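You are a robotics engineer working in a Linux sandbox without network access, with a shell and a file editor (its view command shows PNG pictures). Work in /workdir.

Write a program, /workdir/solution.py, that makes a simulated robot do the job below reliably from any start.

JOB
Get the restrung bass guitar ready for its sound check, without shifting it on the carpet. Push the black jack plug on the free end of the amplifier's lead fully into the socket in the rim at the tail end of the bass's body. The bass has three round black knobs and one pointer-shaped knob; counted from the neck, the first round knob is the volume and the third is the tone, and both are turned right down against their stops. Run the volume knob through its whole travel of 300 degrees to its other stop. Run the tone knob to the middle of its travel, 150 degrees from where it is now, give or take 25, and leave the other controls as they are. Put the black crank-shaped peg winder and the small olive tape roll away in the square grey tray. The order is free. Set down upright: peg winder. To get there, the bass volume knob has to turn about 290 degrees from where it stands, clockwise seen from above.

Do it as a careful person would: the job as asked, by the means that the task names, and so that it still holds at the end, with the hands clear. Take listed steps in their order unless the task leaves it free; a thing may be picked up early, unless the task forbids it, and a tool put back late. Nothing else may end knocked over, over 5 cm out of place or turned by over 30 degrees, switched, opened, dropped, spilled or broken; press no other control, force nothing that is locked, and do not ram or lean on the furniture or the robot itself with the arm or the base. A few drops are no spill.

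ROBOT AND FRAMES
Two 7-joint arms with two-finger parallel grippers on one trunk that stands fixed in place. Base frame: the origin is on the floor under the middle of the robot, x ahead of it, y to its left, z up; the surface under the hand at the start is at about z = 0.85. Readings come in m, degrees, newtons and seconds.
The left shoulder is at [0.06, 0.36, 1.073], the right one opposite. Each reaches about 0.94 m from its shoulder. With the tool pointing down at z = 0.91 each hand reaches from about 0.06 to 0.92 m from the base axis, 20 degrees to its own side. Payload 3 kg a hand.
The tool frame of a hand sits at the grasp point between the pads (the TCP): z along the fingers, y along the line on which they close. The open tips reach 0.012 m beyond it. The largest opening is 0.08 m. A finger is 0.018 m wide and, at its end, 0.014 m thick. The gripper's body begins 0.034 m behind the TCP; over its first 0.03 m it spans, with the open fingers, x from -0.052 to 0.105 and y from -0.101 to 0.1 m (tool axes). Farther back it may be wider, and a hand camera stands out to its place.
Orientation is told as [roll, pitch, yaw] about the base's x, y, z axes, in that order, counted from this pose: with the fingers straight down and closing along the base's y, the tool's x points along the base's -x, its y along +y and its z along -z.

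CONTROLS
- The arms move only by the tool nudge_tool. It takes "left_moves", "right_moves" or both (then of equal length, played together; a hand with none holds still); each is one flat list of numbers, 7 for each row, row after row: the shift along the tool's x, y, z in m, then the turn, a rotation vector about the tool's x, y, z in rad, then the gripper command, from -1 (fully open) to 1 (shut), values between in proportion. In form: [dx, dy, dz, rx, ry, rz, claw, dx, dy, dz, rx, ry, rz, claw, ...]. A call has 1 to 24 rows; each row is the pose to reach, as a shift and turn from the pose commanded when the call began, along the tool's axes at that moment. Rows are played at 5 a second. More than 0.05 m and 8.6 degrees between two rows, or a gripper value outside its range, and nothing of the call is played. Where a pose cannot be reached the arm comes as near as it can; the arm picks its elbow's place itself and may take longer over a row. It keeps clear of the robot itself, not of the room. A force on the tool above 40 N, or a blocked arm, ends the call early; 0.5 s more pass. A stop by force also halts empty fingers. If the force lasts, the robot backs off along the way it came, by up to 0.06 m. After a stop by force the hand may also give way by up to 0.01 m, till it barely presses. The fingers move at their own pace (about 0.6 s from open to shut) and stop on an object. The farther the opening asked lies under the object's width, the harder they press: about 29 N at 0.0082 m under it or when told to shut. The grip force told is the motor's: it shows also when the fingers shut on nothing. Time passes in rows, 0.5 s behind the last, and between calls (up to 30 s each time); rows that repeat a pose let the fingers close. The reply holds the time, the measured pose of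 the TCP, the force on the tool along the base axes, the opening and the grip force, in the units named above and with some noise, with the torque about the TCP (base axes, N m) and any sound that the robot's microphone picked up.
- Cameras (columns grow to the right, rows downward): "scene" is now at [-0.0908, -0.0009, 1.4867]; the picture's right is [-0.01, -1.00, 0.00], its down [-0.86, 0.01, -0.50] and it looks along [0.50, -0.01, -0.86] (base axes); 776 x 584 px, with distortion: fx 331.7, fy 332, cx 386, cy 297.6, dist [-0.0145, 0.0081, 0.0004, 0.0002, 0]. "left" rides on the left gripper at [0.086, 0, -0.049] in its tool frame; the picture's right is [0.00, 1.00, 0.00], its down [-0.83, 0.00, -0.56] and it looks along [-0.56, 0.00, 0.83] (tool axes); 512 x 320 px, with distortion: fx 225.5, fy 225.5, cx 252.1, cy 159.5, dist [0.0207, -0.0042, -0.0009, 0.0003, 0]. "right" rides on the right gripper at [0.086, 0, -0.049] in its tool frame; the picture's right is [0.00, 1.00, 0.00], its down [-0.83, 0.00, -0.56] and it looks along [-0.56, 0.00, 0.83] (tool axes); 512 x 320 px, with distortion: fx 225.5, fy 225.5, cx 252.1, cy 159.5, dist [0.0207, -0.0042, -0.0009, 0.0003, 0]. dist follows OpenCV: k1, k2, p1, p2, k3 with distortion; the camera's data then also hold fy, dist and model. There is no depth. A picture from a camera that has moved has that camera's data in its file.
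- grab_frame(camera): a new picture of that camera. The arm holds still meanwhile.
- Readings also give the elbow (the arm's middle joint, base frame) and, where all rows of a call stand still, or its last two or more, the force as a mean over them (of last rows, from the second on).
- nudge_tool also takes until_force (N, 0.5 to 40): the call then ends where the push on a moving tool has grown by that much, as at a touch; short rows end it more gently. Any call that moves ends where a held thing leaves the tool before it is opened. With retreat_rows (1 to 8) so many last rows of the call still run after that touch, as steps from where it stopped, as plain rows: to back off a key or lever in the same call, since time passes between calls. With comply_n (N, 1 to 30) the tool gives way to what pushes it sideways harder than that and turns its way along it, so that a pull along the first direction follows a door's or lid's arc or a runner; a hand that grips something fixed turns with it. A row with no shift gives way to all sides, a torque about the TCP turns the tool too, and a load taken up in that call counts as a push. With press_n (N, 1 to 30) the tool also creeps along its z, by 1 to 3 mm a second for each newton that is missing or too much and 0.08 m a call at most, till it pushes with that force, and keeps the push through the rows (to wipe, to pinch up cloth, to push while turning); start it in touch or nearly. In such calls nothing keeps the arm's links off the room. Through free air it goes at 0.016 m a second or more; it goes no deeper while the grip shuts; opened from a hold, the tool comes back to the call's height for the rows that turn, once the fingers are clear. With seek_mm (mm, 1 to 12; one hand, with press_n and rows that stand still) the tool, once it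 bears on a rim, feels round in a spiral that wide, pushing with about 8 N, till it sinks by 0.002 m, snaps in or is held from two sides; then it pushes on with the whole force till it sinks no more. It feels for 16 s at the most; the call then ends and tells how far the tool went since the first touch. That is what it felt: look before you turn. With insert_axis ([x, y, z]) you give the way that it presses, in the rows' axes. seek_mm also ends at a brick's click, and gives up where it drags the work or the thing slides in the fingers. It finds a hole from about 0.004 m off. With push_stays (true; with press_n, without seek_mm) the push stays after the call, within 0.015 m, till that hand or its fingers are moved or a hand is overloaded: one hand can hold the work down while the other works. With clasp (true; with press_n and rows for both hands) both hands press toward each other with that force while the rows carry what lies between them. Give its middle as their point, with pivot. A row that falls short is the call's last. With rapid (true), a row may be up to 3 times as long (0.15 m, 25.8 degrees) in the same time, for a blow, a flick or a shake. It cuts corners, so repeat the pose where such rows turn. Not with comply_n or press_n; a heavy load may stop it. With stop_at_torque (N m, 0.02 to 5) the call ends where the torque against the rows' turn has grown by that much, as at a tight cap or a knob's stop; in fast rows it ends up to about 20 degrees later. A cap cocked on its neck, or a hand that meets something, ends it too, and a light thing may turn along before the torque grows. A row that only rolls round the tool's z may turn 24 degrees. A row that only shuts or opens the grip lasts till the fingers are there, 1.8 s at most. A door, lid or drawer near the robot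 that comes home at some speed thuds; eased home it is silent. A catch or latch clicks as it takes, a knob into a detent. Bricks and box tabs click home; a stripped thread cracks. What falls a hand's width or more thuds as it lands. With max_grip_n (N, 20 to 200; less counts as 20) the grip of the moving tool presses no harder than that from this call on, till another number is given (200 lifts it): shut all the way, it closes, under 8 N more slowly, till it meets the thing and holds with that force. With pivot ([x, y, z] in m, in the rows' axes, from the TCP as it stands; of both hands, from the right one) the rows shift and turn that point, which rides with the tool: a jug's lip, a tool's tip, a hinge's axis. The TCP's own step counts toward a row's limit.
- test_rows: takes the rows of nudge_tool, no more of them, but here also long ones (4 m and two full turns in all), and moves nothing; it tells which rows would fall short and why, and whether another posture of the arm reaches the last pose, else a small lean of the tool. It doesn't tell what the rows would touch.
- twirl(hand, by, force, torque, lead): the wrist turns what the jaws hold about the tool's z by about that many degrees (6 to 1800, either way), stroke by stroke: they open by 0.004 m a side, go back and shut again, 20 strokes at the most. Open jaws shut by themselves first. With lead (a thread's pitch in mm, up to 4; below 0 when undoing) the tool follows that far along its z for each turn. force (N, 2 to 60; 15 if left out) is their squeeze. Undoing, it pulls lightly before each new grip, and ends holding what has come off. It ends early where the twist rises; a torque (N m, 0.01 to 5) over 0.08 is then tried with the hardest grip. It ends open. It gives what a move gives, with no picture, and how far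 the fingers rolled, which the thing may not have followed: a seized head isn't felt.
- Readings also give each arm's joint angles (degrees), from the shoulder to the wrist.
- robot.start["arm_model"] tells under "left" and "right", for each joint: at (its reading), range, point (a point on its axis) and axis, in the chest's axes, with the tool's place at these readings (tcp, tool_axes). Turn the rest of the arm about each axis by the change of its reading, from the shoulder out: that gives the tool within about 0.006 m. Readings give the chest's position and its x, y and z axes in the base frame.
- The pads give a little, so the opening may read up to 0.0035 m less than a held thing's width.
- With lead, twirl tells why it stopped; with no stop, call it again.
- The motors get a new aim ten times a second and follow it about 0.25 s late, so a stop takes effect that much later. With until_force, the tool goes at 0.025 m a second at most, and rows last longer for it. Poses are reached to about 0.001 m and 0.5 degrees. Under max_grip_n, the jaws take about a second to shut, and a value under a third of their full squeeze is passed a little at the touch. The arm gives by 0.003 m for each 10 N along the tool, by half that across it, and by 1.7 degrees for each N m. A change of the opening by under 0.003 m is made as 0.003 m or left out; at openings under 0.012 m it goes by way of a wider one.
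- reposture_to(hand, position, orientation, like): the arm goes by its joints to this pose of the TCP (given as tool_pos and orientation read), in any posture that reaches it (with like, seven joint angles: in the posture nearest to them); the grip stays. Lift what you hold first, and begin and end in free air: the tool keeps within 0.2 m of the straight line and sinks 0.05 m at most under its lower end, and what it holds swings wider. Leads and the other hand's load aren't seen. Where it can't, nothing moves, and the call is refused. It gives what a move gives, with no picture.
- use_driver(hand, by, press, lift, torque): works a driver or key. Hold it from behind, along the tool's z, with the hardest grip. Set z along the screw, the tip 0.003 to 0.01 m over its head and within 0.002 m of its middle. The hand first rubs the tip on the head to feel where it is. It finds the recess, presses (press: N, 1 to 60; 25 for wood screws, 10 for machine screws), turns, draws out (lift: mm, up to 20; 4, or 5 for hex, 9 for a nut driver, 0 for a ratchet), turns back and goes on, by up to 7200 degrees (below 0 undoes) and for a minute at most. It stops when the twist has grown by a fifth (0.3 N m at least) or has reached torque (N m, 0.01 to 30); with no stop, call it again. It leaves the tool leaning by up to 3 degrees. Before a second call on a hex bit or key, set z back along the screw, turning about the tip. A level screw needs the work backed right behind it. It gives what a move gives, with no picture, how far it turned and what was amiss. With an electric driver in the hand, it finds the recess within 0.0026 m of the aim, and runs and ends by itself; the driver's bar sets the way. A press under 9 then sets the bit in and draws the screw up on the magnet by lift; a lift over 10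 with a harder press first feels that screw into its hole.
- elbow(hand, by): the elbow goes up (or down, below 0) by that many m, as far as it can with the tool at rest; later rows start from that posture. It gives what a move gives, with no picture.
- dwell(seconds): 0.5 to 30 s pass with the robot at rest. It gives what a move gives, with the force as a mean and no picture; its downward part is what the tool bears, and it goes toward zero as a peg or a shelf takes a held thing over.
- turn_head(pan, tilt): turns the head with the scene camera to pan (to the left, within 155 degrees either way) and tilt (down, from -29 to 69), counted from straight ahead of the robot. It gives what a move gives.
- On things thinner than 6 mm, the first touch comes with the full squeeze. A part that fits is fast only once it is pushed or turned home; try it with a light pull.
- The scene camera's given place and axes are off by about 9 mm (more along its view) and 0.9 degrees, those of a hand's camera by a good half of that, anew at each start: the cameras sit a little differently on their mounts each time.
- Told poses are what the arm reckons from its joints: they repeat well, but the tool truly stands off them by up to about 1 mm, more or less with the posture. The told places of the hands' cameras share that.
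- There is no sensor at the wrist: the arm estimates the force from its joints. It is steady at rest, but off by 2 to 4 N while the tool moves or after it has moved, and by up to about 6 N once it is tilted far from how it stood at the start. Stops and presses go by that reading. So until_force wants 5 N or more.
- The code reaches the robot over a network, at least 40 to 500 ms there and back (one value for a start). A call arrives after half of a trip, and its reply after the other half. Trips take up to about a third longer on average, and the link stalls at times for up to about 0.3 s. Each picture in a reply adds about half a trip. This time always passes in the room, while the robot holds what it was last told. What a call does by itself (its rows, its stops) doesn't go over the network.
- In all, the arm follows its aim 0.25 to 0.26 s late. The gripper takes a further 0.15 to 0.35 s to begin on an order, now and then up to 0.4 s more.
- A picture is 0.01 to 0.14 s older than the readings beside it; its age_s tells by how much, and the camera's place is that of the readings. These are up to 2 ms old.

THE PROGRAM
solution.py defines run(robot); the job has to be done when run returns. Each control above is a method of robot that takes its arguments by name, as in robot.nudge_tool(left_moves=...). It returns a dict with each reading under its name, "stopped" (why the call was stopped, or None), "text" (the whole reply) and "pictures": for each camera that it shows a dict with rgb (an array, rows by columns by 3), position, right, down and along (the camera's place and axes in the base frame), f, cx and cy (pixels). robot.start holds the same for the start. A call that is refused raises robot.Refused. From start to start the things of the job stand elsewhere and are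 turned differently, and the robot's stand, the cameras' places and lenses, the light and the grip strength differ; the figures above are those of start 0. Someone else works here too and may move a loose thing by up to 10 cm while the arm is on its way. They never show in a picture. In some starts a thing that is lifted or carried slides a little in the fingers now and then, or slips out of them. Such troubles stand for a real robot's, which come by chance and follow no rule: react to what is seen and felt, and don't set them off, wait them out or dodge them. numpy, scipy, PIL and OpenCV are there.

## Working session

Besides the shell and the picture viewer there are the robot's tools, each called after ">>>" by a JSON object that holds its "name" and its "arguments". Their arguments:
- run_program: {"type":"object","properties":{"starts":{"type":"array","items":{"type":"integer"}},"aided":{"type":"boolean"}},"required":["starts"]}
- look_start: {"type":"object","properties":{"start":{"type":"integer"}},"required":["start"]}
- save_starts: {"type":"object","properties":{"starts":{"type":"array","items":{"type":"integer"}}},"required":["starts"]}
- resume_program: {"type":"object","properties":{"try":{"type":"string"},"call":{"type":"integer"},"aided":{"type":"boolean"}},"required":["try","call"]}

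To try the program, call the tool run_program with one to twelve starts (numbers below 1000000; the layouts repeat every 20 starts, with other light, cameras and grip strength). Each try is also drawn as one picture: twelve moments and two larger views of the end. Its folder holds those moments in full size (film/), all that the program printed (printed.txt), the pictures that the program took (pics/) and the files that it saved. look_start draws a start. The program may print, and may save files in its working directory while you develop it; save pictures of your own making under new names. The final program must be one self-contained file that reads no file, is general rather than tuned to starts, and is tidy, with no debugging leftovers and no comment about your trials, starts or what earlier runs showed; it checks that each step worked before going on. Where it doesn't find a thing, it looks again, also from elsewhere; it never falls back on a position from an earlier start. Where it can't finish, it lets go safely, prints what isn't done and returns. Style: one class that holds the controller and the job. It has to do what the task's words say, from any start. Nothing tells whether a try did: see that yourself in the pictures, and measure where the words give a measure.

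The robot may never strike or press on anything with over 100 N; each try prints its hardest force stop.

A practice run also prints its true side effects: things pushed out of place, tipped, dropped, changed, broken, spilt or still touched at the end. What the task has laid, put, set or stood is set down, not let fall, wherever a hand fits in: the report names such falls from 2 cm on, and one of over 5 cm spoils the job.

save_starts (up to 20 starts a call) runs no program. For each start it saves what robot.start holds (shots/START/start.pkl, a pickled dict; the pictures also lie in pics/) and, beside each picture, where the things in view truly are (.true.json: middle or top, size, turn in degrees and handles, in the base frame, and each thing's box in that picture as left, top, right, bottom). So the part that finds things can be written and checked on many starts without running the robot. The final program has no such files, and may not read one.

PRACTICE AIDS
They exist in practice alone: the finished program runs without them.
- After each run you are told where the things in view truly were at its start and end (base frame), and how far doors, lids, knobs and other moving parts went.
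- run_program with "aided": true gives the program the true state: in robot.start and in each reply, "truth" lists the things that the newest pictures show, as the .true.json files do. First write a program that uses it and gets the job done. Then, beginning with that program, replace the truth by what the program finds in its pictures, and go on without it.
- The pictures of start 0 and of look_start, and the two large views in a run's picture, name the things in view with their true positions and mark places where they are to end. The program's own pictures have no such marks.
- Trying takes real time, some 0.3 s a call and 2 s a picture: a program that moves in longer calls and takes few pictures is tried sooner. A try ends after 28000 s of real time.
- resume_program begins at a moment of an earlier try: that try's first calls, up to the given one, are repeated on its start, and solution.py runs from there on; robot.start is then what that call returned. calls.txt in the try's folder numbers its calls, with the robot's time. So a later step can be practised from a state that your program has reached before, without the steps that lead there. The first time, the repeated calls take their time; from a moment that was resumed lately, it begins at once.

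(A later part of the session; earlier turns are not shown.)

View /tmp/a.png

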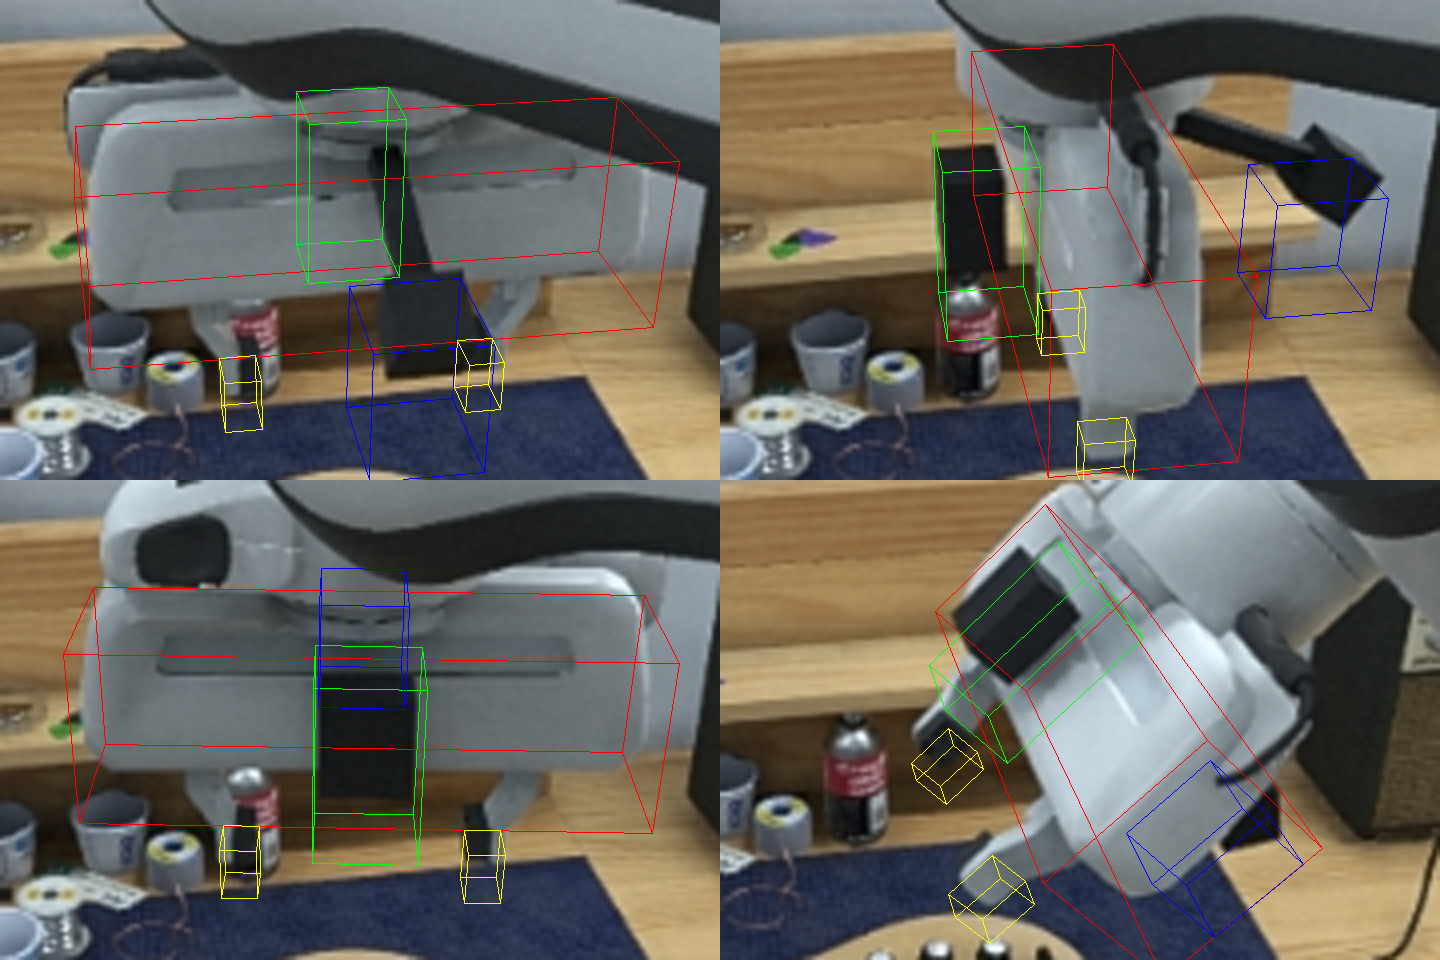

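>>> {"name": "run_program", "arguments": {"starts": [30,31,32,33,34,35,36,37,38,39], "aided": true}}

```text
start 30: the program ran to its end; ended at 42 s after 30 calls; force stops 0; side effects: none; picture: runs/009_start30/film.png
truly, at the start (base frame, m): black jack plug middle [0.583, -0.3, 0.856], turned -90.0 degrees; bass guitar middle [0.566, 0.344, 0.911], turned 38.0 degrees; bass volume knob middle [0.675, -0.001, 0.904], turned to 0.0 degrees (shut 0.0, open 300.0); bass tone knob middle [0.684, -0.087, 0.898], turned to 0.0 degrees (shut 0.0, open 300.0); peg winder middle [0.47, -0.578, 0.887], turned -96.0 degrees; grey tray top [0.503, -0.688, 0.854], turned -162.0 degrees; olive masking tape roll middle [0.388, -0.684, 0.859], turned -114.0 degrees; bass boost knob middle [0.684, -0.044, 0.901], turned to 20.0 degrees (shut 0.0, open 300.0); filter pointer knob middle [0.668, -0.125, 0.894], turned to 135.0 degrees (shut 0.0, open 150.0); pickup selector switch middle [0.508, 0.232, 0.927], turned to 0.0 degrees (shut -22.0, open 22.0); pot nut spanner middle [0.58, -0.475, 0.851], turned -88.0 degrees; instrument lead middle [0.654, -0.319, 0.886]
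truly, at the end (base frame, m): black jack plug middle [0.583, -0.3, 0.856], turned -90.0 degrees; bass guitar middle [0.566, 0.344, 0.911], turned 38.0 degrees; bass volume knob middle [0.675, -0.001, 0.904], turned to 0.0 degrees (shut 0.0, open 300.0); bass tone knob middle [0.684, -0.087, 0.898], turned to 0.0 degrees (shut 0.0, open 300.0); peg winder middle [0.47, -0.578, 0.887], turned -96.0 degrees; grey tray top [0.503, -0.688, 0.854], turned -162.0 degrees; olive masking tape roll middle [0.388, -0.684, 0.859], turned -114.0 degrees; grey tray middle [0.503, -0.688, 0.862], turned -162.0 degrees; soldering jig middle [0.64, -0.78, 0.864], turned -75.0 degrees; white guitar pick middle [0.628, -0.505, 0.851], turned -85.0 degrees; pot nut spanner middle [0.58, -0.475, 0.851], turned -88.0 degrees; brass wire brush middle [0.48, -0.905, 0.861], turned -90.0 degrees; steel bridge plate middle [0.745, -0.79, 0.857], turned -98.0 degrees; orange guitar pick middle [0.628, -0.465, 0.851], turned -121.0 degrees; large sanding block middle [0.825, -0.775, 0.864], turned -84.0 degrees; maple cover blank middle [0.72, -0.951, 0.854], turned -85.0 degrees
truly, parts that move: bass volume knob turns from 0 (shut) to 300 (open) degrees: 0 at the start, 0 to 0 on the way, 0 at the end; bass tone knob turns from 0 (shut) to 300 (open) degrees: 0 at the start, 0 to 0 on the way, 0 at the end; bass boost knob turns from 0 (shut) to 300 (open) degrees: 20 at the start, 20 to 20 on the way, 20 at the end; filter pointer knob turns from 0 (shut) to 150 (open) degrees: 135 at the start, 135 to 135 on the way, 135 at the end; pickup selector switch turns from -22 (shut) to 22 (open) degrees: 0 at the start, 0 to 0 on the way, 0 at the end; amplifier volume knob turns from 0 (shut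) to 300 (open) degrees: 0 at the start, 0 to 0 on the way, 0 at the end; contact cleaner spray button slides from 0 (shut) to 3 (open) mm: -0 at the start, -0 to -0 on the way, -0 at the end; preamp switch turns from -22 (shut) to 22 (open) degrees: 22 at the start, 22 to 22 on the way, 22 at the end

start 31: the program ran to its end; ended at 49 s after 30 calls; force stops 0; side effects: none; picture: runs/009_start31/film.png
truly, at the start (base frame, m): black jack plug middle [0.583, -0.4, 0.856], turned -90.0 degrees; bass guitar middle [0.567, 0.244, 0.911], turned 38.0 degrees; bass volume knob middle [0.675, -0.102, 0.904], turned to 0.0 degrees (shut 0.0, open 300.0); bass tone knob middle [0.684, -0.187, 0.898], turned to 0.0 degrees (shut 0.0, open 300.0); peg winder middle [0.374, -0.674, 0.887], turned -13.0 degrees; grey tray top [0.416, -0.532, 0.854], turned 92.0 degrees; olive masking tape roll middle [0.445, -0.743, 0.859], turned 46.0 degrees; grey tray middle [0.416, -0.532, 0.862], turned 92.0 degrees; pickup selector switch middle [0.508, 0.132, 0.927], turned to 0.0 degrees (shut -22.0, open 22.0)
truly, at the end (base frame, m): black jack plug middle [0.583, -0.4, 0.856], turned -90.0 degrees; bass guitar middle [0.567, 0.244, 0.911], turned 38.0 degrees; bass volume knob middle [0.675, -0.102, 0.904], turned to 0.0 degrees (shut 0.0, open 300.0); bass tone knob middle [0.684, -0.187, 0.898], turned to 0.0 degrees (shut 0.0, open 300.0); peg winder middle [0.374, -0.674, 0.887], turned -13.0 degrees; grey tray top [0.416, -0.532, 0.854], turned 92.0 degrees; olive masking tape roll middle [0.445, -0.743, 0.859], turned 46.0 degrees; grey tray middle [0.416, -0.532, 0.862], turned 92.0 degrees; pot nut spanner middle [0.58, -0.575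, 0.851], turned -88.0 degrees; orange guitar pick middle [0.628, -0.565, 0.851], turned -122.0 degrees; white guitar pick middle [0.628, -0.605, 0.851], turned -86.0 degrees; instrument lead middle [0.654, -0.419, 0.886]; plastic template middle [0.408, -0.24, 0.731], turned -90.0 degrees; silver jack plug middle [0.808, -0.576, 1.053], turned -90.0 degrees; filter pointer knob middle [0.668, -0.226, 0.894], turned to 135.0 degrees (shut 0.0, open 150.0); pickup selector switch middle [0.508, 0.132, 0.927], turned to 0.0 degrees (shut -22.0, open 22.0)
truly, parts that move: bass volume knob turns from 0 (shut) to 300 (open) degrees: 0 at the start, 0 to 0 on the way, 0 at the end; bass tone knob turns from 0 (shut) to 300 (open) degrees: 0 at the start, 0 to 0 on the way, 0 at the end; pickup selector switch turns from -22 (shut) to 22 (open) degrees: 0 at the start, 0 to 0 on the way, 0 at the end; amplifier volume knob turns from 0 (shut) to 300 (open) degrees: 0 at the start, 0 to 0 on the way, 0 at the end; filter pointer knob turns from 0 (shut) to 150 (open) degrees: 135 at the start, 135 to 135 on the way, 135 at the end; bass boost knob turns from 0 (shut) to 300 (open) degrees: 20 at the start, 20 to 20 on the way, 20 at the end; preamp switch turns from -22 (shut) to 22 (open) degrees: 22 at the start, 22 to 22 on the way, 22 at the end

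start 32: the program ran to its end; ended at 40 s after 30 calls; force stops 0; side effects: none; picture: runs/009_start32/film.png
truly, at the start (base frame, m): black jack plug middle [0.583, -0.3, 0.856], turned -90.0 degrees; bass guitar middle [0.566, 0.344, 0.911], turned 38.0 degrees; bass volume knob middle [0.675, -0.001, 0.904], turned to 0.0 degrees (shut 0.0, open 300.0); bass tone knob middle [0.684, -0.087, 0.898], turned to 0.0 degrees (shut 0.0, open 300.0); peg winder middle [0.443, -0.644, 0.887], turned 81.0 degrees; grey tray top [0.356, -0.457, 0.854], turned 69.0 degrees; olive masking tape roll middle [0.341, -0.716, 0.859], turned 162.0 degrees; bass boost knob middle [0.684, -0.044, 0.901], turned to 20.0 degrees (shut 0.0, open 300.0); filter pointer knob middle [0.668, -0.125, 0.894], turned to 135.0 degrees (shut 0.0, open 150.0); pickup selector switch middle [0.508, 0.232, 0.927], turned to 0.0 degrees (shut -22.0, open 22.0); grey tray middle [0.356, -0.457, 0.862], turned 69.0 degrees; silver jack plug middle [0.808, -0.476, 1.053], turned -90.0 degrees; pot nut spanner middle [0.58, -0.475, 0.851], turned -88.0 degrees; instrument lead middle [0.654, -0.319, 0.886]; amplifier volume knob middle [0.82, -0.522, 1.053], turned to 0.0 degrees (shut 0.0, open 300.0); orange guitar pick middle [0.628, -0.465, 0.851], turned -121.0 degrees
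truly, at the end (base frame, m): black jack plug middle [0.583, -0.3, 0.856], turned -90.0 degrees; bass guitar middle [0.566, 0.344, 0.911], turned 38.0 degrees; bass volume knob middle [0.675, -0.001, 0.904], turned to 0.0 degrees (shut 0.0, open 300.0); bass tone knob middle [0.684, -0.087, 0.898], turned to 0.0 degrees (shut 0.0, open 300.0); peg winder middle [0.443, -0.644, 0.887], turned 81.0 degrees; grey tray top [0.356, -0.457, 0.854], turned 69.0 degrees; olive masking tape roll middle [0.341, -0.716, 0.859], turned 162.0 degrees; grey tray middle [0.356, -0.457, 0.862], turned 69.0 degrees; pot nut spanner middle [0.58, -0.475, 0.851], turned -88.0 degrees; orange guitar pick middle [0.628, -0.465, 0.851], turned -121.0 degrees; white guitar pick middle [0.628, -0.505, 0.851], turned -85.0 degrees; instrument lead middle [0.654, -0.319, 0.886]; pickup selector switch middle [0.508, 0.232, 0.927], turned to 0.0 degrees (shut -22.0, open 22.0); plastic template middle [0.408, -0.14, 0.731], turned -90.0 degrees; soldering jig middle [0.64, -0.78, 0.864], turned -75.0 degrees; yoghurt cup middle [0.47, 0.45, 0.877], turned -90.0 degrees
truly, parts that move: bass volume knob turns from 0 (shut) to 300 (open) degrees: 0 at the start, 0 to 0 on the way, 0 at the end; bass tone knob turns from 0 (shut) to 300 (open) degrees: 0 at the start, 0 to 0 on the way, 0 at the end; bass boost knob turns from 0 (shut) to 300 (open) degrees: 20 at the start, 20 to 20 on the way, 20 at the end; filter pointer knob turns from 0 (shut) to 150 (open) degrees: 135 at the start, 135 to 135 on the way, 135 at the end; pickup selector switch turns from -22 (shut) to 22 (open) degrees: 0 at the start, 0 to 0 on the way, 0 at the end; amplifier volume knob turns from 0 (shut) to 300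 (open) degrees: 0 at the start, 0 to 0 on the way, 0 at the end; preamp switch turns from -22 (shut) to 22 (open) degrees: 22 at the start, 22 to 22 on the way, 22 at the end

start 33: the program ran to its end; ended at 52 s after 30 calls; force stops 0; side effects: none; picture: runs/009_start33/film.png
truly, at the start (base frame, m): black jack plug middle [0.583, -0.35, 0.856], turned -90.0 degrees; bass guitar middle [0.566, 0.294, 0.911], turned 38.0 degrees; bass volume knob middle [0.675, -0.051, 0.904], turned to 0.0 degrees (shut 0.0, open 300.0); bass tone knob middle [0.684, -0.137, 0.898], turned to 0.0 degrees (shut 0.0, open 300.0); peg winder middle [0.621, -0.468, 0.887], turned -178.0 degrees; grey tray top [0.373, -0.644, 0.854], turned -136.0 degrees; olive masking tape roll middle [0.527, -0.789, 0.859], turned -124.0 degrees; grey tray middle [0.373, -0.644, 0.862], turned -136.0 degrees; pot nut spanner middle [0.58, -0.525, 0.851], turned -88.0 degrees; white guitar pick middle [0.628, -0.555, 0.851], turned -85.0 degrees; orange guitar pick middle [0.628, -0.515, 0.851], turned -121.0 degrees; silver jack plug middle [0.808, -0.526, 1.053], turned -90.0 degrees; amplifier volume knob middle [0.82, -0.572, 1.053], turned to 0.0 degrees (shut 0.0, open 300.0); pickup selector switch middle [0.508, 0.182, 0.927], turned to 0.0 degrees (shut -22.0, open 22.0); instrument lead middle [0.654, -0.369, 0.886]; bass boost knob middle [0.684, -0.094, 0.901], turned to 20.0 degrees (shut 0.0, open 300.0)
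truly, at the end (base frame, m): black jack plug middle [0.583, -0.35, 0.856], turned -90.0 degrees; bass guitar middle [0.566, 0.294, 0.911], turned 38.0 degrees; bass volume knob middle [0.675, -0.051, 0.904], turned to 0.0 degrees (shut 0.0, open 300.0); bass tone knob middle [0.684, -0.137, 0.898], turned to 0.0 degrees (shut 0.0, open 300.0); peg winder middle [0.621, -0.468, 0.887], turned -178.0 degrees; grey tray top [0.373, -0.644, 0.854], turned -136.0 degrees; olive masking tape roll middle [0.527, -0.789, 0.859], turned -124.0 degrees; grey tray middle [0.373, -0.644, 0.862], turned -136.0 degrees; pot nut spanner middle [0.58, -0.525, 0.851], turned -88.0 degrees; white guitar pick middle [0.628, -0.555, 0.851], turned -85.0 degrees; orange guitar pick middle [0.628, -0.515, 0.851], turned -121.0 degrees; soldering jig middle [0.64, -0.83, 0.864], turned -75.0 degrees; brass wire brush middle [0.48, -0.955, 0.861], turned -90.0 degrees; pickup selector switch middle [0.508, 0.182, 0.927], turned to 0.0 degrees (shut -22.0, open 22.0); instrument lead middle [0.654, -0.369, 0.886]; yoghurt cup middle [0.47, 0.4, 0.877], turned -90.0 degrees
truly, parts that move: bass volume knob turns from 0 (shut) to 300 (open) degrees: 0 at the start, 0 to 0 on the way, 0 at the end; bass tone knob turns from 0 (shut) to 300 (open) degrees: 0 at the start, 0 to 0 on the way, 0 at the end; amplifier volume knob turns from 0 (shut) to 300 (open) degrees: 0 at the start, 0 to 0 on the way, 0 at the end; pickup selector switch turns from -22 (shut) to 22 (open) degrees: 0 at the start, 0 to 0 on the way, 0 at the end; bass boost knob turns from 0 (shut) to 300 (open) degrees: 20 at the start, 20 to 20 on the way, 20 at the end; amplifier power switch turns from -22 (shut) to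 22 (open) degrees: -22 at the start, -22 to -22 on the way, -22 at the end; filter pointer knob turns from 0 (shut) to 150 (open) degrees: 135 at the start, 135 to 135 on the way, 135 at the end; preamp switch turns from -22 (shut) to 22 (open) degrees: 22 at the start, 22 to 22 on the way, 22 at the end

start 34: the program ran to its end; ended at 46 s after 30 calls; force stops 0; side effects: none; picture: runs/009_start34/film.png
truly, at the start (base frame, m): black jack plug middle [0.533, -0.45, 0.856], turned -90.0 degrees; bass guitar middle [0.516, 0.194, 0.911], turned 38.0 degrees; bass volume knob middle [0.625, -0.151, 0.904], turned to 0.0 degrees (shut 0.0, open 300.0); bass tone knob middle [0.634, -0.237, 0.898], turned to 0.0 degrees (shut 0.0, open 300.0); peg winder middle [0.492, -0.665, 0.887], turned -176.0 degrees; grey tray top [0.412, -0.557, 0.854], turned -123.0 degrees; olive masking tape roll middle [0.415, -0.738, 0.859], turned 132.0 degrees; grey tray middle [0.412, -0.557, 0.862], turned -123.0 degrees; pickup selector switch middle [0.458, 0.082, 0.927], turned to 0.0 degrees (shut -22.0, open 22.0); instrument lead middle [0.604, -0.469, 0.886]; pot nut spanner middle [0.53, -0.625, 0.851], turned -88.0 degrees
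truly, at the end (base frame, m): black jack plug middle [0.533, -0.45, 0.856], turned -90.0 degrees; bass guitar middle [0.516, 0.194, 0.911], turned 38.0 degrees; bass volume knob middle [0.625, -0.151, 0.904], turned to 0.0 degrees (shut 0.0, open 300.0); bass tone knob middle [0.634, -0.237, 0.898], turned to 0.0 degrees (shut 0.0, open 300.0); peg winder middle [0.492, -0.665, 0.887], turned -176.0 degrees; grey tray top [0.412, -0.557, 0.854], turned -123.0 degrees; olive masking tape roll middle [0.415, -0.738, 0.859], turned 132.0 degrees; grey tray middle [0.412, -0.557, 0.862], turned -123.0 degrees; pot nut spanner middle [0.53, -0.625, 0.851], turned -88.0 degrees; orange guitar pick middle [0.578, -0.615, 0.851], turned -121.0 degrees; instrument lead middle [0.604, -0.469, 0.886]; white guitar pick middle [0.578, -0.655, 0.851], turned -85.0 degrees; silver jack plug middle [0.758, -0.626, 1.053], turned -90.0 degrees; filter pointer knob middle [0.618, -0.275, 0.894], turned to 135.0 degrees (shut 0.0, open 150.0); amplifier volume knob middle [0.77, -0.672, 1.053], turned to 0.0 degrees (shut 0.0, open 300.0); plastic template middle [0.358, -0.29, 0.731], turned -90.0 degrees
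truly, parts that move: bass volume knob turns from 0 (shut) to 300 (open) degrees: 0 at the start, 0 to 0 on the way, 0 at the end; bass tone knob turns from 0 (shut) to 300 (open) degrees: 0 at the start, 0 to 0 on the way, 0 at the end; pickup selector switch turns from -22 (shut) to 22 (open) degrees: 0 at the start, 0 to 0 on the way, 0 at the end; amplifier volume knob turns from 0 (shut) to 300 (open) degrees: 0 at the start, 0 to 0 on the way, 0 at the end; filter pointer knob turns from 0 (shut) to 150 (open) degrees: 135 at the start, 135 to 135 on the way, 135 at the end; bass boost knob turns from 0 (shut) to 300 (open) degrees: 20 at the start, 20 to 20 on the way, 20 at the end; preamp switch turns from -22 (shut) to 22 (open) degrees: 22 at the start, 22 to 22 on the way, 22 at the end

start 35: the program ran to its end; ended at 44 s after 30 calls; force stops 0; side effects: none; picture: runs/009_start35/film.png
truly, at the start (base frame, m): black jack plug middle [0.533, -0.35, 0.856], turned -90.0 degrees; bass guitar middle [0.517, 0.294, 0.911], turned 38.0 degrees; bass volume knob middle [0.625, -0.052, 0.904], turned to 0.0 degrees (shut 0.0, open 300.0); bass tone knob middle [0.634, -0.137, 0.898], turned to 0.0 degrees (shut 0.0, open 300.0); peg winder middle [0.607, -0.551, 0.887], turned -91.0 degrees; grey tray top [0.434, -0.553, 0.854], turned -99.0 degrees; olive masking tape roll middle [0.336, -0.791, 0.859], turned 136.0 degrees; grey tray middle [0.434, -0.553, 0.862], turned -99.0 degrees; pot nut spanner middle [0.53, -0.525, 0.851], turned -88.0 degrees; bass boost knob middle [0.634, -0.094, 0.901], turned to 20.0 degrees (shut 0.0, open 300.0); orange guitar pick middle [0.578, -0.515, 0.851], turned -122.0 degrees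; pickup selector switch middle [0.458, 0.182, 0.927], turned to 0.0 degrees (shut -22.0, open 22.0); white guitar pick middle [0.578, -0.555, 0.851], turned -86.0 degrees; instrument lead middle [0.604, -0.369, 0.886]; silver jack plug middle [0.758, -0.526, 1.053], turned -90.0 degrees; filter pointer knob middle [0.618, -0.176, 0.894], turned to 135.0 degrees (shut 0.0, open 150.0)
truly, at the end (base frame, m): black jack plug middle [0.533, -0.35, 0.856], turned -90.0 degrees; bass guitar middle [0.517, 0.294, 0.911], turned 38.0 degrees; bass volume knob middle [0.625, -0.052, 0.904], turned to 0.0 degrees (shut 0.0, open 300.0); bass tone knob middle [0.634, -0.137, 0.898], turned to 0.0 degrees (shut 0.0, open 300.0); peg winder middle [0.607, -0.551, 0.887], turned -91.0 degrees; grey tray top [0.434, -0.553, 0.854], turned -99.0 degrees; olive masking tape roll middle [0.336, -0.791, 0.859], turned 136.0 degrees; grey tray middle [0.434, -0.553, 0.862], turned -99.0 degrees; pot nut spanner middle [0.53, -0.525, 0.851], turned -88.0 degrees; white guitar pick middle [0.578, -0.555, 0.851], turned -86.0 degrees; orange guitar pick middle [0.578, -0.515, 0.851], turned -122.0 degrees; instrument lead middle [0.604, -0.369, 0.886]; silver jack plug middle [0.758, -0.526, 1.053], turned -90.0 degrees; amplifier volume knob middle [0.77, -0.572, 1.053], turned to 0.0 degrees (shut 0.0, open 300.0); soldering jig middle [0.59, -0.83, 0.864], turned -75.0 degrees; pickup selector switch middle [0.458, 0.182, 0.927], turned to 0.0 degrees (shut -22.0, open 22.0)
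truly, parts that move: bass volume knob turns from 0 (shut) to 300 (open) degrees: 0 at the start, 0 to 0 on the way, 0 at the end; bass tone knob turns from 0 (shut) to 300 (open) degrees: 0 at the start, 0 to 0 on the way, 0 at the end; bass boost knob turns from 0 (shut) to 300 (open) degrees: 20 at the start, 20 to 20 on the way, 20 at the end; pickup selector switch turns from -22 (shut) to 22 (open) degrees: 0 at the start, 0 to 0 on the way, 0 at the end; filter pointer knob turns from 0 (shut) to 150 (open) degrees: 135 at the start, 135 to 135 on the way, 135 at the end; amplifier volume knob turns from 0 (shut) to 300 (open) degrees: 0 at the start, 0 to 0 on the way, 0 at the end; preamp switch turns from -22 (shut) to 22 (open) degrees: 22 at the start, 22 to 22 on the way, 22 at the end

start 36: the program ran to its end; ended at 35 s after 30 calls; force stops 0; side effects: none; picture: runs/009_start36/film.png
truly, at the start (base frame, m): black jack plug middle [0.683, -0.4, 0.856], turned -90.0 degrees; bass guitar middle [0.666, 0.244, 0.911], turned 38.0 degrees; bass volume knob middle [0.775, -0.101, 0.904], turned to 0.0 degrees (shut 0.0, open 300.0); bass tone knob middle [0.784, -0.187, 0.898], turned to 0.0 degrees (shut 0.0, open 300.0); peg winder middle [0.683, -0.487, 0.887], turned 39.0 degrees; grey tray top [0.469, -0.537, 0.854], turned 24.0 degrees; olive masking tape roll middle [0.441, -0.68, 0.859], turned 99.0 degrees; pickup selector switch middle [0.608, 0.132, 0.927], turned to 0.0 degrees (shut -22.0, open 22.0); grey tray middle [0.469, -0.537, 0.862], turned 24.0 degrees; bass boost knob middle [0.784, -0.144, 0.901], turned to 20.0 degrees (shut 0.0, open 300.0)
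truly, at the end (base frame, m): black jack plug middle [0.683, -0.4, 0.856], turned -90.0 degrees; bass guitar middle [0.666, 0.244, 0.911], turned 38.0 degrees; bass volume knob middle [0.775, -0.101, 0.904], turned to 0.0 degrees (shut 0.0, open 300.0); bass tone knob middle [0.784, -0.187, 0.898], turned to 0.0 degrees (shut 0.0, open 300.0); peg winder middle [0.683, -0.487, 0.887], turned 39.0 degrees; grey tray top [0.469, -0.537, 0.854], turned 24.0 degrees; olive masking tape roll middle [0.441, -0.68, 0.859], turned 99.0 degrees; grey tray middle [0.469, -0.537, 0.862], turned 24.0 degrees; pot nut spanner middle [0.68, -0.575, 0.851], turned -88.0 degrees; orange guitar pick middle [0.728, -0.565, 0.851], turned -121.0 degrees; white guitar pick middle [0.728, -0.605, 0.851], turned -85.0 degrees; instrument lead middle [0.754, -0.419, 0.886]; plastic template middle [0.508, -0.24, 0.731], turned -90.0 degrees; filter pointer knob middle [0.768, -0.225, 0.894], turned to 135.0 degrees (shut 0.0, open 150.0); silver jack plug middle [0.908, -0.576, 1.053], turned -90.0 degrees; pickup selector switch middle [0.608, 0.132, 0.927], turned to 0.0 degrees (shut -22.0, open 22.0)
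truly, parts that move: bass volume knob turns from 0 (shut) to 300 (open) degrees: 0 at the start, 0 to 0 on the way, 0 at the end; bass tone knob turns from 0 (shut) to 300 (open) degrees: 0 at the start, 0 to 0 on the way, 0 at the end; pickup selector switch turns from -22 (shut) to 22 (open) degrees: 0 at the start, 0 to 0 on the way, 0 at the end; bass boost knob turns from 0 (shut) to 300 (open) degrees: 20 at the start, 20 to 20 on the way, 20 at the end; amplifier volume knob turns from 0 (shut) to 300 (open) degrees: 0 at the start, 0 to 0 on the way, 0 at the end; filter pointer knob turns from 0 (shut) to 150 (open) degrees: 135 at the start, 135 to 135 on the way, 135 at the end; preamp switch turns from -22 (shut) to 22 (open) degrees: 22 at the start, 22 to 22 on the way, 22 at the end

start 37: the program ran to its end; ended at 38 s after 30 calls; force stops 0; side effects: none; picture: runs/009_start37/film.png
truly, at the start (base frame, m): black jack plug middle [0.583, -0.35, 0.856], turned -90.0 degrees; bass guitar middle [0.566, 0.294, 0.911], turned 38.0 degrees; bass volume knob middle [0.675, -0.051, 0.904], turned to 0.0 degrees (shut 0.0, open 300.0); bass tone knob middle [0.684, -0.137, 0.898], turned to 0.0 degrees (shut 0.0, open 300.0); peg winder middle [0.676, -0.621, 0.887], turned 160.0 degrees; grey tray top [0.497, -0.695, 0.854], turned -80.0 degrees; olive masking tape roll middle [0.555, -0.843, 0.859], turned 39.0 degrees; bass boost knob middle [0.684, -0.094, 0.901], turned to 20.0 degrees (shut 0.0, open 300.0); pickup selector switch middle [0.508, 0.182, 0.927], turned to 0.0 degrees (shut -22.0, open 22.0); filter pointer knob middle [0.668, -0.175, 0.894], turned to 135.0 degrees (shut 0.0, open 150.0)
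truly, at the end (base frame, m): black jack plug middle [0.583, -0.35, 0.856], turned -90.0 degrees; bass guitar middle [0.566, 0.294, 0.911], turned 38.0 degrees; bass volume knob middle [0.675, -0.051, 0.904], turned to 0.0 degrees (shut 0.0, open 300.0); bass tone knob middle [0.684, -0.137, 0.898], turned to 0.0 degrees (shut 0.0, open 300.0); peg winder middle [0.676, -0.621, 0.887], turned 160.0 degrees; grey tray top [0.497, -0.695, 0.854], turned -80.0 degrees; olive masking tape roll middle [0.555, -0.843, 0.859], turned 39.0 degrees; grey tray middle [0.497, -0.695, 0.862], turned -80.0 degrees; soldering jig middle [0.64, -0.83, 0.864], turned -75.0 degrees; pot nut spanner middle [0.58, -0.525, 0.851], turned -88.0 degrees; white guitar pick middle [0.628, -0.555, 0.851], turned -85.0 degrees; orange guitar pick middle [0.628, -0.515, 0.851], turned -121.0 degrees; brass wire brush middle [0.48, -0.955, 0.861], turned -90.0 degrees; steel bridge plate middle [0.745, -0.84, 0.857], turned -98.0 degrees; amplifier volume knob middle [0.82, -0.572, 1.053], turned to 0.0 degrees (shut 0.0, open 300.0); silver jack plug middle [0.808, -0.526, 1.053], turned -90.0 degrees
truly, parts that move: bass volume knob turns from 0 (shut) to 300 (open) degrees: 0 at the start, 0 to 0 on the way, 0 at the end; bass tone knob turns from 0 (shut) to 300 (open) degrees: 0 at the start, 0 to 0 on the way, 0 at the end; bass boost knob turns from 0 (shut) to 300 (open) degrees: 20 at the start, 20 to 20 on the way, 20 at the end; pickup selector switch turns from -22 (shut) to 22 (open) degrees: 0 at the start, 0 to 0 on the way, 0 at the end; filter pointer knob turns from 0 (shut) to 150 (open) degrees: 135 at the start, 135 to 135 on the way, 135 at the end; amplifier volume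 knob turns from 0 (shut) to 300 (open) degrees: 0 at the start, 0 to 0 on the way, 0 at the end; contact cleaner spray button slides from 0 (shut) to 3 (open) mm: -0 at the start, -0 to -0 on the way, -0 at the end; preamp switch turns from -22 (shut) to 22 (open) degrees: 22 at the start, 22 to 22 on the way, 22 at the end

start 38: the program ran to its end; ended at 35 s after 30 calls; force stops 0; side effects: none; picture: runs/009_start38/film.png
truly, at the start (base frame, m): black jack plug middle [0.583, -0.4, 0.856], turned -90.0 degrees; bass guitar middle [0.566, 0.244, 0.911], turned 38.0 degrees; bass volume knob middle [0.675, -0.101, 0.904], turned to 0.0 degrees (shut 0.0, open 300.0); bass tone knob middle [0.684, -0.187, 0.898], turned to 0.0 degrees (shut 0.0, open 300.0); peg winder middle [0.619, -0.671, 0.887], turned -109.0 degrees; grey tray top [0.464, -0.646, 0.854], turned -6.0 degrees; olive masking tape roll middle [0.767, -0.668, 0.859], turned 128.0 degrees; pickup selector switch middle [0.508, 0.132, 0.927], turned to 0.0 degrees (shut -22.0, open 22.0); bass boost knob middle [0.684, -0.144, 0.901], turned to 20.0 degrees (shut 0.0, open 300.0); grey tray middle [0.464, -0.646, 0.862], turned -6.0 degrees; filter pointer knob middle [0.668, -0.225, 0.894], turned to 135.0 degrees (shut 0.0, open 150.0); green guitar pick middle [0.93, 0.034, 1.006], turned -70.0 degrees
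truly, at the end (base frame, m): black jack plug middle [0.583, -0.4, 0.856], turned -90.0 degrees; bass guitar middle [0.566, 0.244, 0.911], turned 38.0 degrees; bass volume knob middle [0.675, -0.101, 0.904], turned to 0.0 degrees (shut 0.0, open 300.0); bass tone knob middle [0.684, -0.187, 0.898], turned to 0.0 degrees (shut 0.0, open 300.0); peg winder middle [0.619, -0.671, 0.887], turned -109.0 degrees; grey tray top [0.464, -0.646, 0.854], turned -6.0 degrees; olive masking tape roll middle [0.767, -0.668, 0.859], turned 128.0 degrees; grey tray middle [0.464, -0.646, 0.862], turned -6.0 degrees; pot nut spanner middle [0.58, -0.575, 0.851], turned -88.0 degrees; white guitar pick middle [0.628, -0.605, 0.851], turned -85.0 degrees; orange guitar pick middle [0.628, -0.565, 0.851], turned -121.0 degrees; instrument lead middle [0.654, -0.421, 0.883]; soldering jig middle [0.64, -0.88, 0.864], turned -75.0 degrees; silver jack plug middle [0.813, -0.56, 1.02], turned -68.0 degrees; amplifier volume knob middle [0.821, -0.621, 1.053], turned to 0.0 degrees (shut 0.0, open 300.0); steel bridge plate middle [0.745, -0.89, 0.857], turned -98.0 degrees
truly, parts that move: bass volume knob turns from 0 (shut) to 300 (open) degrees: 0 at the start, 0 to 0 on the way, 0 at the end; bass tone knob turns from 0 (shut) to 300 (open) degrees: 0 at the start, 0 to 0 on the way, 0 at the end; pickup selector switch turns from -22 (shut) to 22 (open) degrees: 0 at the start, 0 to 0 on the way, 0 at the end; bass boost knob turns from 0 (shut) to 300 (open) degrees: 20 at the start, 20 to 20 on the way, 20 at the end; filter pointer knob turns from 0 (shut) to 150 (open) degrees: 135 at the start, 135 to 135 on the way, 135 at the end; amplifier volume knob turns from 0 (shut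) to 300 (open) degrees: 0 at the start, 0 to 0 on the way, 0 at the end; preamp switch turns from -22 (shut) to 22 (open) degrees: 22 at the start, 22 to 22 on the way, 22 at the end
   >> heard: pop

start 39: the program ran to its end; ended at 39 s after 30 calls; force stops 0; side effects: none; picture: runs/009_start39/film.png
truly, at the start (base frame, m): black jack plug middle [0.633, -0.35, 0.856], turned -90.0 degrees; bass guitar middle [0.616, 0.294, 0.911], turned 38.0 degrees; bass volume knob middle [0.725, -0.051, 0.904], turned to 0.0 degrees (shut 0.0, open 300.0); bass tone knob middle [0.734, -0.137, 0.898], turned to 0.0 degrees (shut 0.0, open 300.0); peg winder middle [0.573, -0.687, 0.887], turned 166.0 degrees; grey tray top [0.405, -0.536, 0.854], turned -32.0 degrees; olive masking tape roll middle [0.584, -0.726, 0.859], turned -93.0 degrees; pickup selector switch middle [0.558, 0.182, 0.927], turned to 0.0 degrees (shut -22.0, open 22.0); bass boost knob middle [0.734, -0.094, 0.901], turned to 20.0 degrees (shut 0.0, open 300.0); grey tray middle [0.405, -0.536, 0.862], turned -32.0 degrees; filter pointer knob middle [0.718, -0.175, 0.894], turned to 135.0 degrees (shut 0.0, open 150.0)
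truly, at the end (base frame, m): black jack plug middle [0.633, -0.35, 0.856], turned -90.0 degrees; bass guitar middle [0.616, 0.294, 0.911], turned 38.0 degrees; bass volume knob middle [0.725, -0.051, 0.904], turned to 0.0 degrees (shut 0.0, open 300.0); bass tone knob middle [0.734, -0.137, 0.898], turned to 0.0 degrees (shut 0.0, open 300.0); peg winder middle [0.573, -0.687, 0.887], turned 166.0 degrees; grey tray top [0.405, -0.536, 0.854], turned -32.0 degrees; olive masking tape roll middle [0.584, -0.726, 0.859], turned -93.0 degrees; grey tray middle [0.405, -0.536, 0.862], turned -32.0 degrees; pot nut spanner middle [0.63, -0.525, 0.851], turned -88.0 degrees; white guitar pick middle [0.678, -0.555, 0.851], turned -85.0 degrees; orange guitar pick middle [0.678, -0.515, 0.851], turned -121.0 degrees; instrument lead middle [0.704, -0.369, 0.886]; pickup selector switch middle [0.558, 0.182, 0.927], turned to 0.0 degrees (shut -22.0, open 22.0); soldering jig middle [0.69, -0.83, 0.864], turned -75.0 degrees; plastic template middle [0.458, -0.19, 0.731], turned -90.0 degrees; yoghurt cup middle [0.52, 0.4, 0.877], turned -90.0 degrees
truly, parts that move: bass volume knob turns from 0 (shut) to 300 (open) degrees: 0 at the start, 0 to 0 on the way, 0 at the end; bass tone knob turns from 0 (shut) to 300 (open) degrees: 0 at the start, 0 to 0 on the way, 0 at the end; pickup selector switch turns from -22 (shut) to 22 (open) degrees: 0 at the start, 0 to 0 on the way, 0 at the end; bass boost knob turns from 0 (shut) to 300 (open) degrees: 20 at the start, 20 to 20 on the way, 20 at the end; filter pointer knob turns from 0 (shut) to 150 (open) degrees: 135 at the start, 135 to 135 on the way, 135 at the end; amplifier volume knob turns from 0 (shut) to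 300 (open) degrees: 0 at the start, 0 to 0 on the way, 0 at the end; preamp switch turns from -22 (shut) to 22 (open) degrees: 22 at the start, 22 to 22 on the way, 22 at the end
```

```bash
cd /workdir; ls; ls dev runs
```

```text
dev
pics
runs
shots
solution.py
start0
dev:
base.py
cal0.py
fix0.npy
geo.py
meas.py
mont.py
zoom.py

runs:
002_start0
003_start0
004_start0
005_start0
006_start0
007_start0
008_start20
008_start21
008_start22
008_start23
008_start24
008_start25
008_start26
008_start27
008_start28
008_start29
009_start30
009_start31
009_start32
009_start33
009_start34
009_start35
009_start36
009_start37
009_start38
009_start39
```

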